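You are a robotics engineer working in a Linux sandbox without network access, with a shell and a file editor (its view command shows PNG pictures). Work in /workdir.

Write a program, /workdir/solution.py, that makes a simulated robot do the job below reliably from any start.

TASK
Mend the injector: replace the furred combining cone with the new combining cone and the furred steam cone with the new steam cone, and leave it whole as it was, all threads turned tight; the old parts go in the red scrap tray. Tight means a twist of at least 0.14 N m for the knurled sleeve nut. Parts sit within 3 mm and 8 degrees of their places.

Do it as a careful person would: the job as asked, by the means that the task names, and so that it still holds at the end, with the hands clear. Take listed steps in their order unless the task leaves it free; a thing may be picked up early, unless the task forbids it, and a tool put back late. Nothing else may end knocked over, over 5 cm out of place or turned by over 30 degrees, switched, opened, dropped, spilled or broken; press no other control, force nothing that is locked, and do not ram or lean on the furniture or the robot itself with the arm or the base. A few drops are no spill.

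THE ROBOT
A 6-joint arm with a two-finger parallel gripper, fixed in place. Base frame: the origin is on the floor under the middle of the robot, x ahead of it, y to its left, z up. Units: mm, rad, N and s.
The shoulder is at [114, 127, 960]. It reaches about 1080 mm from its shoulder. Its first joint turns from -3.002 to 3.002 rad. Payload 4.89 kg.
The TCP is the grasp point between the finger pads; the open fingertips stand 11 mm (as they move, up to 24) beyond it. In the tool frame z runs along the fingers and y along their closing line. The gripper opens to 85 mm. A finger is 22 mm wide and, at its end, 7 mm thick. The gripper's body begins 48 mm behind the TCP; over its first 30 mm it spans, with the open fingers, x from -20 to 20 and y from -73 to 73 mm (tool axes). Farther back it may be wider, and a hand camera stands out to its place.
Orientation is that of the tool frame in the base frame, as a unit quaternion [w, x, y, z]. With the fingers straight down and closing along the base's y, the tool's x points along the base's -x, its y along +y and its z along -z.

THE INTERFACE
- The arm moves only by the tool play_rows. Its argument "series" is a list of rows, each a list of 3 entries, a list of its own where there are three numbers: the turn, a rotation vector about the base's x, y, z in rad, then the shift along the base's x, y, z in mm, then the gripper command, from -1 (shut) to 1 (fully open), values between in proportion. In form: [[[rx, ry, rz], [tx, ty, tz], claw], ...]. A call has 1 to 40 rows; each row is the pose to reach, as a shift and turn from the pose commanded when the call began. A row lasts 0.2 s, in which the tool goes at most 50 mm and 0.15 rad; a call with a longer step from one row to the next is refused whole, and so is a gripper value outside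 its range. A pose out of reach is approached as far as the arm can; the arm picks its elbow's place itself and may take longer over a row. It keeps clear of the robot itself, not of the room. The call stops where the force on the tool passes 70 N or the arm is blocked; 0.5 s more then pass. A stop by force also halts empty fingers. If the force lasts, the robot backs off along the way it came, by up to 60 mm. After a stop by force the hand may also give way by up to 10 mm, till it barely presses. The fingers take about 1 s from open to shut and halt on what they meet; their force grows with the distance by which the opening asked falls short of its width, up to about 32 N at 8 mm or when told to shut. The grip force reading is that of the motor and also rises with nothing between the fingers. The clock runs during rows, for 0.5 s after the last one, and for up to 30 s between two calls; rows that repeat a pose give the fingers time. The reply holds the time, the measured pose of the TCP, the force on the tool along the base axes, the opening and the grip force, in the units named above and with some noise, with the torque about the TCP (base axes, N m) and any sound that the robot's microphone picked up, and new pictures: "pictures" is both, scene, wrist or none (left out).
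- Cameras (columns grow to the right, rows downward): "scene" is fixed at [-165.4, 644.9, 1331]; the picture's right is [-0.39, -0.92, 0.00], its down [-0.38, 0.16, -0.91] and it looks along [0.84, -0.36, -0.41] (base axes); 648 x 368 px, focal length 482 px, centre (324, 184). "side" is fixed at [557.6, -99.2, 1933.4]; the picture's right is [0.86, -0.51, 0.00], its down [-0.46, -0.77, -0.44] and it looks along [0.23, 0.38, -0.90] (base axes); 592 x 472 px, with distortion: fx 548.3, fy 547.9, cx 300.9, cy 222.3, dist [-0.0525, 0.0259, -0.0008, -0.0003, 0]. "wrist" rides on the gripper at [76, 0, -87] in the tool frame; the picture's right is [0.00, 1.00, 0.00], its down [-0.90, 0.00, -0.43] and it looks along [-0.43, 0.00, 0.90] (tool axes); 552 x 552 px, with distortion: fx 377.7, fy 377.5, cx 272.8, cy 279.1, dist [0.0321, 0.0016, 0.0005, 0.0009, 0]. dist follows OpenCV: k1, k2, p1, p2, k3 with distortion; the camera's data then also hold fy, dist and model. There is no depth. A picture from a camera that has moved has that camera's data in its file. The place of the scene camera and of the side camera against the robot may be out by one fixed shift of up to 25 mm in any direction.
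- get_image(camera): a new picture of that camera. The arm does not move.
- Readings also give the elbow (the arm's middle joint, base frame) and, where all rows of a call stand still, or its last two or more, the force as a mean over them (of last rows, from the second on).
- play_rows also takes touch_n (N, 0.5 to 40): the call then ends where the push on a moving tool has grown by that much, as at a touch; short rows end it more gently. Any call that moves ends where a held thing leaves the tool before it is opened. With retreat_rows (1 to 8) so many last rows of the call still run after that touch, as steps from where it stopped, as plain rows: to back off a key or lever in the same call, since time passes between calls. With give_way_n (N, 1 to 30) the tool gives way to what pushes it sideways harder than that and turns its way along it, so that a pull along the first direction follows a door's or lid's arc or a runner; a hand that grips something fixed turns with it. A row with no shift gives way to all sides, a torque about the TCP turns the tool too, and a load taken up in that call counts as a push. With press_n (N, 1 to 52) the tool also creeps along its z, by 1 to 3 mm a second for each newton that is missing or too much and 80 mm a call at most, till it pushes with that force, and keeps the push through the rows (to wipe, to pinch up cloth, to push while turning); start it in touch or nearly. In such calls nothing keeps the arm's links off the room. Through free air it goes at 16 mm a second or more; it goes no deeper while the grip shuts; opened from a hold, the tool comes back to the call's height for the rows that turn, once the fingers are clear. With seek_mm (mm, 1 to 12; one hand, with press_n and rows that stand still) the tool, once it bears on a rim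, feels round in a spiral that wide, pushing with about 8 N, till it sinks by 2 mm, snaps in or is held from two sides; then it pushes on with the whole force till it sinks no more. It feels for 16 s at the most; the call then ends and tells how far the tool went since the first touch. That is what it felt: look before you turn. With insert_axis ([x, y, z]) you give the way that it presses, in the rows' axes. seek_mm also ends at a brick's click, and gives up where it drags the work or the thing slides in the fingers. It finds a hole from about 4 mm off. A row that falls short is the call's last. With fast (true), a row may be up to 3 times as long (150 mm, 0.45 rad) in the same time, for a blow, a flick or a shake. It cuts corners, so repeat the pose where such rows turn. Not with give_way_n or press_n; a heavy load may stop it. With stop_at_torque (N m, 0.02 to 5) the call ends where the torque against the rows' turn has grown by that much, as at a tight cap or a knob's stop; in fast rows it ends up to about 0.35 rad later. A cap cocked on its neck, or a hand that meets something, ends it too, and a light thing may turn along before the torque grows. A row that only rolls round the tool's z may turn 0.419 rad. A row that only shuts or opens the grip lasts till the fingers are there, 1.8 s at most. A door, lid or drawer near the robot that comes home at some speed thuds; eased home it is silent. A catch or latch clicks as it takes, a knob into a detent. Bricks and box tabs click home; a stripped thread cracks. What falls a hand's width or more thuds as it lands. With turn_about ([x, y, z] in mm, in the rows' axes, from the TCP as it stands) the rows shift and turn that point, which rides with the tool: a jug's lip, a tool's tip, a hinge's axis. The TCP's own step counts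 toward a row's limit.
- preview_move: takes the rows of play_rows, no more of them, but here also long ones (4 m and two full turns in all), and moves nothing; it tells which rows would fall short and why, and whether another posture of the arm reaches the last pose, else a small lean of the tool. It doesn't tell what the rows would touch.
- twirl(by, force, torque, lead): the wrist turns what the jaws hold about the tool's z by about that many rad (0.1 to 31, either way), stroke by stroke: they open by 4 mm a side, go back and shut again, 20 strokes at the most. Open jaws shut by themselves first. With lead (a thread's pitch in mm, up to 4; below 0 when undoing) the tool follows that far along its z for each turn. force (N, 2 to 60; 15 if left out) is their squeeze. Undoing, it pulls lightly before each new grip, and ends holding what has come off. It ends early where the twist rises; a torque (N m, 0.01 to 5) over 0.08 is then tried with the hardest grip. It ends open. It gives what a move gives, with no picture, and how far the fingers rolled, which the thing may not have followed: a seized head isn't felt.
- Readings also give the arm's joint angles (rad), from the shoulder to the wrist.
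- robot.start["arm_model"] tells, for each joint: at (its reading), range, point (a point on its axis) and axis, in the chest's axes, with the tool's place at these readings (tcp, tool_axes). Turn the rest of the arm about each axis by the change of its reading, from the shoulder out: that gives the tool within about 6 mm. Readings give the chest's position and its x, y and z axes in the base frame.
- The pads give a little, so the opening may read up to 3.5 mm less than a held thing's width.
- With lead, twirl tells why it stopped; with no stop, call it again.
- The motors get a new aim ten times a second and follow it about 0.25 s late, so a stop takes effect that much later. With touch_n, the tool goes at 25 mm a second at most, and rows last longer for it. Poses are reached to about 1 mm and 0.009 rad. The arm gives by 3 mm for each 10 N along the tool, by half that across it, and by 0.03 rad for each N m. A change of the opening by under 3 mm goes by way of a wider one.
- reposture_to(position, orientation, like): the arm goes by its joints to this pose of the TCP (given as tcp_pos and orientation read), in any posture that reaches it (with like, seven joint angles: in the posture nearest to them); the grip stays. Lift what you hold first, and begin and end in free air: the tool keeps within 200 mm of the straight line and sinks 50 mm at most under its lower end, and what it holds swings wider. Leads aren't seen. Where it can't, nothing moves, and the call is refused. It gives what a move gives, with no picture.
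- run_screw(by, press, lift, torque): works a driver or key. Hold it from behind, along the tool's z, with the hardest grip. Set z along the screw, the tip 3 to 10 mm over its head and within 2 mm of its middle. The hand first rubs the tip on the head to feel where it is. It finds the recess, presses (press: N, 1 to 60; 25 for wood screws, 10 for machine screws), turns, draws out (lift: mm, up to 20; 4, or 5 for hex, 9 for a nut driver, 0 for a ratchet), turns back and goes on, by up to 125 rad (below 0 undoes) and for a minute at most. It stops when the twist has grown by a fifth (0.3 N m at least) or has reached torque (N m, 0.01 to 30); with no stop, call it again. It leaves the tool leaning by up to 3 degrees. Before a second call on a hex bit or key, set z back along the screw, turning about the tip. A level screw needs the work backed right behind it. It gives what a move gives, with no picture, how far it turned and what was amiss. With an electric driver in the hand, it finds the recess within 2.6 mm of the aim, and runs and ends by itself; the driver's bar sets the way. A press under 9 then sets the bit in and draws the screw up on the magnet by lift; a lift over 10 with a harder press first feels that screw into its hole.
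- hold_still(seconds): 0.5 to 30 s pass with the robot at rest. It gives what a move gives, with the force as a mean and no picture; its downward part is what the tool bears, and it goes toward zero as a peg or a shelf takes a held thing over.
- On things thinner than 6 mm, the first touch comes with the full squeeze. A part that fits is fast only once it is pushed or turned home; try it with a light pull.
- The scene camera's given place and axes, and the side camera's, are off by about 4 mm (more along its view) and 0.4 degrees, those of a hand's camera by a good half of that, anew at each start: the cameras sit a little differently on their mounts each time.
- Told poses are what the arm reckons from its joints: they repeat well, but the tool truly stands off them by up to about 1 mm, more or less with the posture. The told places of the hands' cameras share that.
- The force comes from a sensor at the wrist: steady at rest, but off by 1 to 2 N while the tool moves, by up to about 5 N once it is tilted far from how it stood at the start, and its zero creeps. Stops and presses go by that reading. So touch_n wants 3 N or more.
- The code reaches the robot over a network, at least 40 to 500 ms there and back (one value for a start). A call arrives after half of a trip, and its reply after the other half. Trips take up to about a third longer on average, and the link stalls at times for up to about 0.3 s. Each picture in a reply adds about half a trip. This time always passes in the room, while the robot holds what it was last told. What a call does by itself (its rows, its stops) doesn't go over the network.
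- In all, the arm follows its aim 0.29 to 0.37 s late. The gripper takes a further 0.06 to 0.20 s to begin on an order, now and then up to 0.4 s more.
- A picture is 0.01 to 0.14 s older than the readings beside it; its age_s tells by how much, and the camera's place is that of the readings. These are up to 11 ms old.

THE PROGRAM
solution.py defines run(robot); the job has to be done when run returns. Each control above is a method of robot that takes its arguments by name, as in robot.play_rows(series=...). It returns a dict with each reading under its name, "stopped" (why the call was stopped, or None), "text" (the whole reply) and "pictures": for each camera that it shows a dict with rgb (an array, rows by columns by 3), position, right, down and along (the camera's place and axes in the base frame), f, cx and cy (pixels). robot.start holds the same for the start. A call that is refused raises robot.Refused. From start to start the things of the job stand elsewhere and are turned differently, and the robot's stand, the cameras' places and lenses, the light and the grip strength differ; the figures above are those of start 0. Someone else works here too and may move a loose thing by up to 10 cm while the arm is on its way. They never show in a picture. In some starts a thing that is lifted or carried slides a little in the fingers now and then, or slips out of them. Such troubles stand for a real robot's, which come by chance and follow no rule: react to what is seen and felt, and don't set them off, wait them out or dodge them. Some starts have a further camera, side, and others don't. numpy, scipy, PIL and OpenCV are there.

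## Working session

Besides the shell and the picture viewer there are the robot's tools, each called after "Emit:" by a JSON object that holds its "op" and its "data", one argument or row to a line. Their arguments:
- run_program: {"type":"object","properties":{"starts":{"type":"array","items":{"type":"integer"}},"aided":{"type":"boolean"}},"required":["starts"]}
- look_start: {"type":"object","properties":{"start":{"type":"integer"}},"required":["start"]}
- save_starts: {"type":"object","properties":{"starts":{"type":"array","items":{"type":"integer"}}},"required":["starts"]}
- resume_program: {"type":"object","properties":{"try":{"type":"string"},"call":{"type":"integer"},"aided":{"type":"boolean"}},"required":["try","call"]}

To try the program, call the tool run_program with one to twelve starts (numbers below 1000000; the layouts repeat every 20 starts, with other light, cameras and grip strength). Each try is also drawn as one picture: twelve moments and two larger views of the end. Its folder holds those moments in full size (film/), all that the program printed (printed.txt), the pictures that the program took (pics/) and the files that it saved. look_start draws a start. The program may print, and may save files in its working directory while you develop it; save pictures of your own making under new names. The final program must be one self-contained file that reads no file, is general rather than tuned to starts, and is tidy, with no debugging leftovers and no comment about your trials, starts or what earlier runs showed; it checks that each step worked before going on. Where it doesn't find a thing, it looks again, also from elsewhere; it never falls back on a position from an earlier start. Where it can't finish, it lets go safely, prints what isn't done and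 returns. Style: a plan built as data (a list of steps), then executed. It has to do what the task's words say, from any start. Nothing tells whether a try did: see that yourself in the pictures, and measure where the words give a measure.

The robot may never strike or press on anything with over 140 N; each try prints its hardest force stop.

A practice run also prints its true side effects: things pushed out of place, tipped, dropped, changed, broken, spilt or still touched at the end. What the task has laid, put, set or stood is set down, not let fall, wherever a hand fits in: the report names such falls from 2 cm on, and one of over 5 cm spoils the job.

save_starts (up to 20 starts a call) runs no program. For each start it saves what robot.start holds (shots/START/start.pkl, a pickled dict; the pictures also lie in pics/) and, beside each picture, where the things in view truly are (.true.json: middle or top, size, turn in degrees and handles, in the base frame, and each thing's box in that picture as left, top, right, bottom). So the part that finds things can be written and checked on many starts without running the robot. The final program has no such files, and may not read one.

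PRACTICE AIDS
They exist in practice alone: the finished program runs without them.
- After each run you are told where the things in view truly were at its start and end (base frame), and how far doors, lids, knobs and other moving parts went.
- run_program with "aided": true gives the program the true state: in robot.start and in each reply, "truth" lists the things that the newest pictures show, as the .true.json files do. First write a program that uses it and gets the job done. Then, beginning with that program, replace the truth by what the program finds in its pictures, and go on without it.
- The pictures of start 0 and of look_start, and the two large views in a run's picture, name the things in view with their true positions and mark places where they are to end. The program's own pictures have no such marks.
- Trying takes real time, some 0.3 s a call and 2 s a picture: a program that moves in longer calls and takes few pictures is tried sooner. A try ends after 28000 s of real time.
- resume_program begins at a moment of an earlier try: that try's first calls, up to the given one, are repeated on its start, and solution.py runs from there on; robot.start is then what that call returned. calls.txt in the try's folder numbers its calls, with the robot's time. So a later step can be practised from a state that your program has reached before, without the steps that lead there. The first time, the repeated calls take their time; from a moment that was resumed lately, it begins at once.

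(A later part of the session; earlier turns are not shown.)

```bash
cd /workdir && cat src/1_model.py src/2_vision.py
```

```text
"""Mend the injector: swap both furred cones for the new ones and screw the sleeve nut tight again.

The job is the list PLAN at the end of this file. Everything is found with the wrist camera, which
is calibrated on the injector itself; heights are confirmed by touch. Lengths are in mm, angles in
rad. A part's pose is the middle of its head's face and its axis, from the head towards the tip.
"""
import itertools
from collections import namedtuple
from dataclasses import dataclass
from functools import cached_property, lru_cache

import cv2
import numpy as np
from scipy.optimize import least_squares
from scipy.spatial.transform import Rotation

UP = np.array([0.0, 0.0, 1.0])
Pose = namedtuple("Pose", "at axis")
ToolPose = namedtuple("ToolPose", "tcp axes")


class Mishap(Exception):
    """Something did not go as planned; the step can be tried again after a fresh look."""


# ---------------------------------------------------------------- the things of the job

@dataclass(frozen=True)
class Shape:
    """A turned part. Profiles and rings are (depth below the head's face, radius)."""
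    pieces: tuple       # convex stretches of the profile, the head first
    rings: tuple        # circular edges that show on the head's face
    seat: float         # height of the head's face over the bench when the part is home
    depths: tuple = ()  # how far the fingertips may reach down the upright head, best first
    sag: float = 0.0    # how steeply the axis points down when the part lies on its side

    @property
    def head(self):
        return self.pieces[0][-1][0]

    @property
    def radius(self):
        return self.pieces[0][-1][1]

    @property
    def length(self):
        return self.pieces[-1][-1][0]

    @property
    def width(self):
        return 2 * self.radius


SLEEVE = Shape(pieces=(((0, 11.3), (2.3, 13.5), (42, 13.6)),),
               rings=((0, 11.3), (0, 3.0)), seat=112, depths=(32, 24, 16))
COMBINING = Shape(pieces=(((0, 7.0), (0.5, 7.5), (13, 7.5)), ((13, 5.2), (20, 5.2), (28, 3.3))),
                  rings=((0, 7.0), (0, 5.0), (1.2, 3.9)), seat=92, depths=(11, 9, 7), sag=0.26)
STEAM = Shape(pieces=(((0, 4.9), (1.2, 6.0), (15, 6.0)), ((15, 3.6), (22, 2.2))),
              rings=((0, 4.9), (0, 3.8), (1.4, 2.4), (1.2, 6.0)), seat=107, depths=(12, 9, 7))
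CASTING = Shape(pieces=(((0, 9.0), (3, 11.5), (53, 13.0)),),
                rings=((0, 9.0), (0, 6.4), (1.2, 5.3)), seat=79, depths=(15,))
BRANCHES = Shape(pieces=(((0, 9.0), (84, 9.0)),), rings=(), seat=54)  # they run along the injector's base

Part = namedtuple("Part", "name shape colour")
BODY = Part("injector body", CASTING, "brass")
NUT = Part("sleeve nut", SLEEVE, "brass")
OLD_STEAM = Part("furred steam cone", STEAM, "furred")
OLD_COMBINING = Part("furred combining cone", COMBINING, "furred")
NEW_STEAM = Part("new steam cone", STEAM, "brass")
NEW_COMBINING = Part("new combining cone", COMBINING, "brass")
PARTS = (NUT, OLD_STEAM, OLD_COMBINING, NEW_STEAM, NEW_COMBINING)

Slab = namedtuple("Slab", "name colour length width height")
TRAY = Slab("scrap tray", "red", 150, 110, 28)
BASE = Slab("injector base", "blue", 110, 80, 26)
BOARD = Slab("cone board", "pale", 150, 90, 10)
TRAY_FLOOR = 4
TRAY_WALL = 4.5
BOARD_SOCKETS = ((0, 10, 21), (45, 11.5, 26))  # (place along the board, radius, height)
LEDGE = 30                                     # height of the rim of the lathe's blue chip tray
TALL = 300                                     # height given to whatever is not recognised

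STROKE = 4.4          # how far the hand turns the nut between two grips
THREAD_LEAD = 0.16    # mm that the nut travels for each rad
SCREWING_PUSH = 3     # mm by which the hand aims below the nut that it screws down
MOST_STROKES = 14
SNUG_TORQUE = 0.08    # N m at which quick turning gives way to slow tightening
TIGHT_TORQUE = 0.19   # N m; the job asks for 0.14 at least
LAST_NIP = 0.1        # a further turn that makes up for the hand's springing back at a stop
TOUCH_FORCE = 4       # N
SEATING_FORCE = 8     # N
HOVER = 52            # height over a grip from which the hand comes straight down
JAW_GAP = 8           # by how much the fingers open wider than what they pass
FLOOR_GAP = 1.5       # between the fingertips and the surface on which a part lies
MOST_CANT = 0.9       # largest angle between fingers and cone at which it can still be fitted
LEAST_CLARITY = 0.07
LEAST_OVERLAP = 0.73
ATTEMPTS = 8


# ---------------------------------------------------------------- geometry

def unit(vector):
    return vector / np.linalg.norm(vector, axis=-1, keepdims=True)


def level(angle):
    """Horizontal unit vector(s) with the given heading."""
    return np.stack([np.cos(angle), np.sin(angle), np.zeros_like(angle, dtype=float)], axis=-1)


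def heading(vector):
    return np.arctan2(vector[..., 1], vector[..., 0])


def wrap(angle):
    return (angle + np.pi) % (2 * np.pi) - np.pi


def grid(*ranges):
    return np.array(list(itertools.product(*ranges)), dtype=float)


def tool_axes(yaw, lean=0.0):
    """Tool pointing down with its camera facing along yaw; lean swings the fingers that way."""
    yaw, lean = np.broadcast_arrays(np.asarray(yaw, float), np.asarray(lean, float))
    y = level(yaw + np.pi / 2)
    z = level(yaw) * np.sin(lean)[..., None] - UP * np.cos(lean)[..., None]
    return np.stack([np.cross(y, z), y, z], axis=-1)


def spokes(axis, count):
    """Unit vectors all round the axis (or axes), at right angles to it."""
    first = unit(np.cross(axis, [0.31, 0.89, 0.33]))
    second = np.cross(axis, first)
    angles = np.linspace(0, 2 * np.pi, count, endpoint=False)[:, None]
    return first[..., None, :] * np.cos(angles) + second[..., None, :] * np.sin(angles)


def outline(shape, pose):
    """Points on each convex piece of a part."""
    around = spokes(pose.axis, 16)
    return [np.concatenate([pose.at + depth * pose.axis + radius * around for depth, radius in piece])
            for piece in shape.pieces]


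def middle(shape, pose):
    return pose.at + pose.axis * shape.length / 2


def underside(shape, pose):
    return min(pose.at[2] + depth * pose.axis[2] - radius * np.hypot(pose.axis[0], pose.axis[1])
               for piece in shape.pieces for depth, radius in piece)


def crest(shape, pose):
    """The point over a part's middle that is level with its top."""
    return np.append(middle(shape, pose)[:2], np.concatenate(outline(shape, pose))[:, 2].max())


def resting(shape, centre, axis, floor):
    """Pose of a part that rests on a level surface with its middle over a given spot."""
    at = np.array([centre[0], centre[1], 0.0]) - axis * shape.length / 2
    return Pose(at + UP * (floor - underside(shape, Pose(at, axis))), axis)


def lying_axis(angle, sag):
    return level(angle) * np.cos(sag) - UP * np.sin(sag)


def is_on_end(pose):
    return abs(pose.axis[2]) > 0.8


def is_upright(pose):
    return pose.axis[2] < -0.8


def climb(score, start, steps, halvings):
    """Pattern search for the best of score, which rates a batch of parameter rows."""
    best, steps = np.array(start, float), np.array(steps, float)
    moves = np.vstack([np.eye(len(best))[steps > 0], -np.eye(len(best))[steps > 0]])
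    top = score(best[None])[0]
    for _ in range(halvings):
        for _ in range(8):
            trials = best + moves * steps
            scores = score(trials)
            if scores.max() <= top:
                break
            best, top = trials[scores.argmax()], scores.max()
        steps /= 2
    return best, top


# ---------------------------------------------------------------- the hand

PAD_HALF_WIDTH = 11
PAD_LENGTH = 38
FINGER_THICKNESS = 7.5


def fingertip(opening):
    """How far the fingertips stand beyond the TCP; they swing on links as the hand shuts."""
    return np.sqrt(57.2 ** 2 - (opening / 2 - 5.5) ** 2) - 32.7


def kept_above(tools, floor, opening):
    """The poses, raised where a fingertip's corner would come too near a floor."""
    reaches = tools.axes[..., 2, :] * (PAD_HALF_WIDTH, opening / 2 + FINGER_THICKNESS, fingertip(opening))
    lowest = tools.tcp[..., 2] - np.abs(reaches).sum(axis=-1)
    return shifted(tools, UP * np.maximum(floor + FLOOR_GAP - lowest, 0)[..., None])


def hand_boxes(opening):
    """Boxes (lower corner, upper corner) in the tool frame that hold the fingers and their links."""
    half, tip = opening / 2, fingertip(opening)
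    one_side = [((-11, half, tip - 7), (11, half + FINGER_THICKNESS, tip)),
                ((-11, half, tip - PAD_LENGTH), (11, half + 13, tip - 7)),
                ((-20, half, tip - 54), (20, half + 32, tip - PAD_LENGTH)),
                ((-22, 0, -100), (22, 76, min(tip - 54, -40)))]
    return one_side + [((low[0], -high[1], low[2]), (high[0], -low[1], high[2])) for low, high in one_side]


@lru_cache(maxsize=None)
def hand_points(*openings):
    """Points on the outside of the hand at these openings, dense on the fingers and padded farther back."""
    camera, plug = ((38, -24, -122), (105, 24, -76)), ((-61, -24, -124), (-33, 24, -74))
    pads = [box for opening in openings for box in hand_boxes(opening) if box[1][2] > -10]
    links = [box for box in hand_boxes(max(openings)) if box not in pads]
    points = [43 * spokes(UP, 14) - UP * back for back in (95, 130, 170, 210, 250, 290)]
    for boxes, spacing, faces in ((pads, 4, 2), (links + [camera, plug], 20, 1)):
        for low, high in boxes:
            lattice = grid(*[np.linspace(a, b, int(np.ceil((b - a) / spacing)) + 1) for a, b in zip(low, high)])
            points.append(lattice[(np.isclose(lattice, low) | np.isclose(lattice, high)).sum(axis=1) >= faces])
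    return np.concatenate(points).astype(np.float32)


class Hold(namedtuple("Hold", "at axis width")):
    """A part in the hand: its pose in the tool frame and its width between the fingers."""

    @property
    def jaws(self):
        return self.width + JAW_GAP

    @property
    def cant(self):
        return np.arccos(np.clip(self.axis[2], -1, 1))


def straight_hold(width, depth):
    """The hold on a head in line with the fingers, whose tips reach that far down it."""
    return Hold(UP * (fingertip(width) - depth), UP, width)


def hold_of(tool, shape, pose):
    """The hold on a part, by its sides or by its ends, once the fingers have centred and squared it."""
    centre, axis = (middle(shape, pose) - tool.tcp) @ tool.axes, pose.axis @ tool.axes
    kept, width = ((0, 1, 0), shape.length) if abs(axis[1]) > 0.7 else ((1, 0, 1), shape.width)
    axis = unit(axis * kept)
    return Hold(centre * (1, 0, 1) - axis * shape.length / 2, axis, width)


def held_pose(tool, hold):
    return Pose(tool.tcp + tool.axes @ hold.at, tool.axes @ hold.axis)


def frame(first, second):
    return np.stack(np.broadcast_arrays(first, second, np.cross(first, second)), axis=-1)


def carrying(hold, pose, across):
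    """The tool pose(s) that bring a held part to a pose, with a side of the hand along a line across the part."""
    side = np.array([1.0, 0, 0] if hold.axis[1] else [0, 1.0, 0])
    axes = frame(pose.axis, across) @ frame(hold.axis, side).T
    return ToolPose(pose.at - axes @ hold.at, axes)


def shifted(tool, shift):
    return ToolPose(tool.tcp + shift, tool.axes)


def entry(batch, index):
    return type(batch)(*(field[index] for field in batch))


# ---------------------------------------------------------------- pictures

class Optics:
    """What is learnt about the wrist camera: its colour cast and the error (shift, turn) of its mount."""

    def __init__(self, picture):
        log = np.log(cv2.blur(picture["rgb"], (5, 5)).reshape(-1, 3) + 6.0)
        chroma = log - log[:, 1:2]
        grey = np.abs(chroma).max(axis=1) < 0.2
        self.cast = np.median(chroma[grey & (log[:, 1] > np.percentile(log[grey, 1], 40))], axis=0)
        self.mount = np.zeros(6)


class View:
    """One undistorted, colour-balanced wrist picture."""

    def __init__(self, picture, tool, opening, optics):
        self.tool, self.opening, self.optics = tool, opening, optics
        self.lens = np.array([[picture["f"], 0, picture["cx"]],
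                              [0, picture.get("fy", picture["f"]), picture["cy"]], [0, 0, 1]])
        self.told_position = np.array(picture["position"], float)
        self.told_axes = np.column_stack([picture["right"], picture["down"], picture["along"]])
        rgb = cv2.undistort(picture["rgb"], self.lens, np.array(picture.get("dist", [0] * 5), float))
        self.log = np.log(cv2.GaussianBlur(rgb.astype(np.float32), (0, 0), 0.6) + 6) - optics.cast.astype(np.float32)
        smooth = cv2.GaussianBlur(self.log, (0, 0), 0.6)
        self.bright = smooth[..., 1]
        self.yellowness = smooth[..., 1] - smooth[..., 2]
        self.redness = smooth[..., 0] - smooth[..., 1]
        self.place_camera()

    def place_camera(self):
        self.position = self.told_position + self.told_axes @ self.optics.mount[:3]
        self.axes = self.told_axes @ Rotation.from_rotvec(self.optics.mount[3:]).as_matrix()

    def pixels(self, points):
        seen = (points - self.position) @ (self.axes @ self.lens.T)
        return seen[..., :2] / np.maximum(seen[..., 2:], 1.0)

    def mm_per_pixel(self, point):
        return max((point - self.position) @ self.axes[:, 2], 1.0) / self.lens[0, 0]

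    def sample(self, image, points):
        flat = self.pixels(points).astype(np.float32).reshape(-1, 2)
        rows = np.resize(flat, (len(flat) // 1024 + 1, 1024, 2))
        values = cv2.remap(image, rows, None, cv2.INTER_LINEAR)
        return values.reshape(-1, *image.shape[2:])[:len(flat)].reshape(points.shape[:-1] + image.shape[2:])

    def flatten(self, image, area, height):
        """The image laid out on a level plane, on the cells of an Area."""
        cells = np.column_stack([[area.step, 0, 0], [0, area.step, 0],
                                 np.append(area.corner, height) - self.position])
        seen = self.lens @ self.axes.T @ cells
        return cv2.warpPerspective(image.astype(np.float32), seen, (area.size, area.size),
                                   flags=cv2.INTER_LINEAR | cv2.WARP_INVERSE_MAP)

    def shows(self, point):
        return self.sample(self.free, point[None])[0] > 0.5

    def share(self, colour, points):
        """How much of the colour there is on those of the points that show."""
        shown = self.sample(self.free, points)
        return (self.sample(getattr(self, colour).astype(np.float32), points) * shown).sum() / (shown.sum() + 1e-6)

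    @cached_property
    def free(self):
        """1 where the picture shows the room, 0 on its border and where the hand hides it."""
        mask = np.zeros(self.bright.shape, np.uint8)
        mask[8:-8, 8:-8] = 1
        for low, high in hand_boxes(self.opening):
            corners = grid(*zip(np.array(low) - 2.5, np.array(high) + 2.5))
            pixels = self.pixels(self.tool.tcp + corners @ self.tool.axes.T)
            cv2.fillConvexPoly(mask, cv2.convexHull(np.clip(pixels, -3000, 3000).astype(np.int32)), 0)
< truncated lines 358-360 >
...self, things):
        """Like free, but also 0 on these things, given as (shape, pose)."""
        mask = self.free.copy()
        for shape, pose in things:
            pixels = np.clip(self.pixels(np.concatenate(outline(shape, pose))), -3000, 3000)
            hull = cv2.convexHull(pixels.astype(np.int32))
            cv2.polylines(cv2.fillConvexPoly(mask, hull, 0), [hull], True, 0, 5)
        return mask

    @cached_property
    def wood(self):
        warmth = self.yellowness + self.redness
        return (warmth > 0.075) & (self.yellowness > -0.04) & (self.redness > 0.04) & (self.redness < 0.4)

    @cached_property
    def red(self):
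        return (self.redness > 0.4) & (self.yellowness < 0.22)

    @cached_property
    def in_tray(self):
        """1 on the red scrap tray and on what lies in it, which it tints."""
        shown = (self.red * self.free).astype(np.uint8)
        return cv2.morphologyEx(shown, cv2.MORPH_CLOSE, np.ones((71, 71)), borderValue=0)

    @cached_property
    def blue(self):
        return (self.yellowness < -0.22) & (self.redness < -0.18)

    @cached_property
    def pale(self):
        wood = self.wood & (self.yellowness < 0.4) & (self.free > 0)
        if wood.sum() < 500:
            return wood
        return wood & (self.bright > np.percentile(self.bright[wood], 30) + 0.55)

    @cached_property
    def brass(self):
        """0 to 1: how much yellower than the wood round it a pixel is, or whether it glints."""
        plain = (self.wood & (self.yellowness < 0.36)).astype(np.float32)
        share = cv2.blur(plain, (61, 61)) + 0.02
        background = (cv2.blur(self.yellowness * plain, (61, 61)) + 0.02 * 0.18) / share
        yellow = np.clip((self.yellowness - background - 0.08) / 0.26, 0, 1)
        yellow *= (self.redness < 0.7) | (self.yellowness > 0.55)
        glint = (self.bright > 5.45 - 0.6 * self.in_tray) & (self.redness < 0.04 + 0.22 * self.in_tray)
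        glint &= self.yellowness > 0.08
        return cv2.morphologyEx(np.maximum(yellow, glint).astype(np.float32), cv2.MORPH_CLOSE, disc(2))

    @cached_property
    def furred(self):
        """0 to 1: how well a pixel matches the grey-green of scale."""
        tint = 0.26 * self.in_tray * (self.yellowness < 0.12)
        grey = np.clip((0.03 + tint - self.redness) / 0.06, 0, 1) * (self.redness > -0.3)
        return (grey * np.clip((self.yellowness + 0.2) / 0.1, 0, 1)).astype(np.float32)


class Area:
    """A square of cells on the bench; arrays over it are indexed [y, x]."""

    def __init__(self, centre, reach, step):
        self.step, self.size = step, int(2 * reach / step)
        self.corner = np.array(centre[:2], float) - reach

    def cells(self, points):
        return (np.asarray(points)[..., :2] - self.corner) / self.step

    def places(self, cells):
        return self.corner + np.asarray(cells) * self.step

    def look_up(self, values, points, *leading):
        cells = np.clip(np.rint(self.cells(points)), 0, self.size - 1).astype(int)
        return values[(*leading, cells[..., 1], cells[..., 0])]


def blobs(mask, least_area):
    contours, _ = cv2.findContours(mask.astype(np.uint8), cv2.RETR_EXTERNAL, cv2.CHAIN_APPROX_SIMPLE)
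    return [contour for contour in contours if cv2.contourArea(contour) >= least_area]


def disc(radius):
    return cv2.getStructuringElement(cv2.MORPH_ELLIPSE, (2 * radius + 1, 2 * radius + 1))


# ---------------------------------------------------------------- finding slabs

class Placed(namedtuple("Placed", "centre yaw")):
    """Where a slab stands: the middle of its foot and the heading of its long side."""

    def points(self, places):
        """Points of its foot, given by their places along and across it."""
        return self.centre + places @ level(self.yaw + np.array([0, np.pi / 2]))

    def rim(self, length, width):
        square = grid(*[np.linspace(-0.5, 0.5, 13)] * 2)
        return self.points(square[np.abs(square).max(axis=1) == 0.5] * (length, width))


def footprints(views, slab, area, bench):
    """Per cell: how many views show the slab's colour both at its foot and top, and how many could."""
    votes = np.zeros((2, area.size, area.size), np.float32)
    for view in views:
        solid = np.zeros(view.bright.shape, np.uint8)
        mask = cv2.morphologyEx(getattr(view, slab.colour).astype(np.uint8), cv2.MORPH_OPEN, disc(1))
        length_in_pixels = slab.length * view.lens[0, 0] / (view.position[2] - bench)
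        for contour in blobs(mask, 150):
            slab_sized = cv2.minEnclosingCircle(contour)[1] < 0.8 * length_in_pixels
            cv2.drawContours(solid, [cv2.convexHull(contour) if slab_sized else contour], -1, 1, cv2.FILLED)
        for count, image in zip(votes, (solid * view.free, view.free)):
            count += np.minimum(*[view.flatten(image, area, bench + rise) for rise in (0, slab.height)])
    return votes


def find_slab(views, slab, area, bench):
    """Where a rectangle of the slab's colour and size stands, or None."""
    shown, seen = footprints(views, slab, area, bench)
    least = min(len(views), 2) - 0.5
    mask = ((shown > 0.6 * seen) & (shown > least)).astype(np.uint8)
    mask = cv2.morphologyEx(mask, cv2.MORPH_CLOSE, disc(int(6 / area.step)))
    found = []
    for contour in blobs(mask, 0.35 * slab.length * slab.width / area.step ** 2):
        cell, sides, degrees = cv2.minAreaRect(contour)
        placed = Placed(np.append(area.places(cell), bench), np.radians(degrees + 90 * (sides[1] > sides[0])))
        if area.look_up(seen > least, placed.rim(slab.length + 30, slab.width + 30)).mean() > 0.6:
            found.append((np.abs((np.sort(sides) + 1) * area.step - (slab.width, slab.length)).sum(), placed))
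    misfit, placed = min(found, key=lambda fit: fit[0], default=(np.inf, None))
    return placed if misfit < 30 else None


def find_bench_height(views, area, heights):
    """The height at which two views agree best on a tray-sized red patch, or None."""
    def agreement(height):
        if find_slab(views, TRAY, area, height) is None:
            return 0.0
        shown, seen = footprints(views, TRAY, area, height)
        return (shown > 1.5).sum() / ((shown > 0.5) & (seen > 1.5)).sum()

    agreements = [agreement(height) for height in heights]
    return heights[int(np.argmax(agreements))] if max(agreements) > 0.6 else None


# ---------------------------------------------------------------- finding parts

def ring_strength(view, faces, rings):
    """Mean strength (0 to 1) of the picture's edges on the rings of an upright part, for a batch of places."""
    around, gap = spokes(UP, 32), 0.9 * view.mm_per_pixel(faces.mean(axis=0))
    strengths = []
    for depth, radius in rings:
        centres = faces[:, None] - depth * UP
        inner, outer = (view.sample(view.log, centres + (radius + side) * around) for side in (-gap, gap))
        step = np.linalg.norm(inner - outer, axis=-1)
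        strengths.append((step / (step + 0.3)).mean(axis=-1))
    return np.mean(strengths, axis=0)


def spot_rings(view, shape, guess, reach):
    """Middle of an upright part's face, sought at the height of guess, and how clear it stands out."""
    def strength(shifts):
        return ring_strength(view, guess + np.pad(shifts, ((0, 0), (0, 1))), shape.rings)

    step = 1.2 * view.mm_per_pixel(guess)
    line = np.arange(-reach, reach + step, step)
    shifts = grid(line, line)
    strengths = strength(shifts)
    shift, top = climb(strength, shifts[strengths.argmax()], (step / 2, step / 2), 4)
    return guess + np.append(shift, 0), top - np.median(strengths)


def triangulate(views, spots, height, doubt):
    """The point where the sight lines to the spots meet, near a height; and their worst miss."""
    rows, values = [UP[None] * 0.3 / doubt], [[height * 0.3 / doubt]]
    for view, spot in zip(views, spots):
        sight = unit(spot - view.position)
        rows.append(np.eye(3) - np.outer(sight, sight))
        values.append(rows[-1] @ spot)
    point = np.linalg.lstsq(np.vstack(rows), np.concatenate(values), rcond=None)[0]
    return point, max(np.linalg.norm(row @ point - value) for row, value in zip(rows[1:], values[1:]))


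def solve_mount(views, pixels, point, height_doubt):
    """Correct the camera's mount so that one point explains the pixels; gives the point and misfit."""
    mount = views[0].optics.mount

    def residuals(values):
        mount[:] = values[3:]
        errors = []
        for view, pixel in zip(views, pixels):
            view.place_camera()
            errors.append((view.pixels(values[:3]) - pixel) * view.mm_per_pixel(point) / 0.15)
        return np.concatenate(errors + [values[3:6] / 3, values[6:] / 0.005, [(values[2] - point[2]) / height_doubt]])

    best = least_squares(residuals, np.concatenate([point, mount]), x_scale=[1] * 6 + [0.005] * 3).x
    return best[:3], 0.15 * np.abs(residuals(best)[:2 * len(views)]).max()


class Silhouettes:
    """Compares a part's outline with the patches of its colour round one place in several views."""
    SIZE = 112

    def __init__(self, views, part, centre, others):
        self.shape, self.patches = part.shape, []
        for view in views:
            if not view.shows(centre):
                continue
            zoom = view.mm_per_pixel(centre) * self.SIZE / (2.4 * part.shape.length)
            offset = self.SIZE / 2 - zoom * view.pixels(centre)
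            warp = np.column_stack([zoom * np.eye(2), offset])
            trust = view.uncovered(others) * np.where(view.wood | view.red, 1, 0.35 + 0.65 * getattr(view, part.colour))
            colour, weight = (cv2.warpAffine(image.astype(np.float32), warp, (self.SIZE, self.SIZE))
                              for image in (getattr(view, part.colour), trust))
            self.patches.append((view, zoom, offset, colour, weight, (2 * colour - 1) * weight))

    def masks(self, pose):
        pieces = outline(self.shape, pose)
        for view, zoom, offset, *_ in self.patches:
            mask = np.zeros((self.SIZE, self.SIZE), np.uint8)
            for piece in pieces:
                pixels = (16 * (view.pixels(piece) * zoom + offset)).astype(np.int32)
                cv2.fillConvexPoly(mask, cv2.convexHull(pixels), 1, shift=4)
            yield mask

    def pose(self, placing):
        """The pose for a placing: where the part's middle is, what it rests on, its heading and its sag."""
        x, y, floor, angle, sag = placing
        return resting(self.shape, (x, y), lying_axis(angle, sag), floor)

    def gain(self, pose):
        return sum(float((mask * patch[-1]).sum()) for mask, patch in zip(self.masks(pose), self.patches))

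    def gains(self, placings):
        return np.array([self.gain(self.pose(placing)) for placing in placings])

    def improve(self, placings, steps, halvings):
        return np.array([climb(self.gains, placing, steps, halvings)[0] for placing in placings])

    def overlap(self, pose):
        """Share of the outline and of the colour round it that coincide, in the better views."""
        shares = []
        for mask, (*_, colour, weight, _) in zip(self.masks(pose), self.patches):
            near = cv2.dilate(mask, disc(12))
            shares.append((mask * colour * weight).sum() / (np.maximum(mask, near * colour) * weight + 1e-6).sum())
        return float(np.mean(sorted(shares)[len(shares) // 3:]))


def fit_part(views, part, centre, floors, others):
    """Best pose of a part near centre, standing on either end, lying or else leaning; and its overlap."""
    shape, silhouettes = part.shape, Silhouettes(views, part, centre, others)
    if len(silhouettes.patches) < min(len(views), 2):
        return None, 0.0
    fits = []
    for sag, floor in itertools.product({np.pi / 2, -np.pi / 2, 0.0, shape.sag}, floors):
        lying = abs(sag) < 1
        angles = np.arange(0, 2 * np.pi, np.pi / 6) if lying else (0,)
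        placings = silhouettes.improve([(*centre[:2], floor, angle, sag) for angle in angles], (4, 4, 0, 0, 0), 1)
        if lying:
            both_ways = placings.reshape(2, -1, 5)
            placings = both_ways[:, sum(map(silhouettes.gains, both_ways)).argmax()]
        fits += list(silhouettes.improve(placings, (2, 2, 0, 0.2 * lying, 0), 4))
    at_rest = fits[silhouettes.gains(fits).argmax()]
    leaning = silhouettes.improve([at_rest], (2, 2, 2, 0.2, 0.2), 4)[0]
    doubts = (0.0, 0.07 if leaning[2] > min(floors) - 2 else 1.0)
    poses = map(silhouettes.pose, (at_rest, leaning))
    rated = [(pose, silhouettes.overlap(pose) - doubt) for pose, doubt in zip(poses, doubts)]
    return max(rated, key=lambda fit: fit[1])


def knurling(view, pose):
    """How ribbed the sleeve nut looks where the pose has its knurled band."""
    across = unit(np.cross(pose.axis, view.position - pose.at))
    angles = np.linspace(-0.8, 0.8, 44)[:, None]
    arc = SLEEVE.radius * (np.cross(across, pose.axis) * np.cos(angles) + across * np.sin(angles))
    band = pose.at + np.arange(8, 19)[:, None, None] * pose.axis + arc
    return np.abs(np.diff(view.sample(view.bright, band).mean(axis=0), 2)).mean()


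def right_way_round(views, pose):
    """The sleeve nut's outline is alike both ways round; its knurl or its flat face tells which holds."""
    ways = (pose, Pose(pose.at + SLEEVE.length * pose.axis, -pose.axis))
    if not is_on_end(pose):
        return max(ways, key=lambda way: sum(knurling(view, way) for view in views))
    upright, upended = sorted(ways, key=lambda way: way.axis[2])
    face = upright.at + np.arange(5, 10)[:, None, None] * spokes(UP, 24)
    return upright if np.median([view.sample(view.bright, face).std() for view in views]) < 0.18 else upended


def colour_spots(views, colour, bench, others):
    """Points at which several views agree on a small patch of the colour, the clearest first."""
    sights = []
    for index, view in enumerate(views):
        mask = (getattr(view, colour) * view.uncovered(others) > 0.5).astype(np.uint8)
        mask = cv2.morphologyEx(mask, cv2.MORPH_CLOSE, disc(2))
        for pixel, radius in map(cv2.minEnclosingCircle, blobs(cv2.morphologyEx(mask, cv2.MORPH_OPEN, disc(1)), 20)):
            if radius < 36:
                sights.append((index, view.position, unit(view.axes @ np.linalg.solve(view.lens, (*pixel, 1)))))
    if not sights:
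        return []
    owners, eyes, rays = map(np.array, zip(*sights))
    heights = bench + np.arange(6, 150, 4)[:, None]
    points = (eyes + rays * ((heights - eyes[:, 2]) / rays[:, 2])[..., None]).reshape(-1, 3)
    agreement = np.clip(1 - np.linalg.norm(np.cross(points[:, None] - eyes, rays), axis=-1) / 9, 0, 1)
    spots = []
    while True:
        support = sum(agreement[:, owners == index].max(axis=1) for index in set(owners))
        if support.max() < 1.4:
            return spots
        spots.append(points[support.argmax()])
        agreement[:, agreement[support.argmax()] > 0] = 0
```

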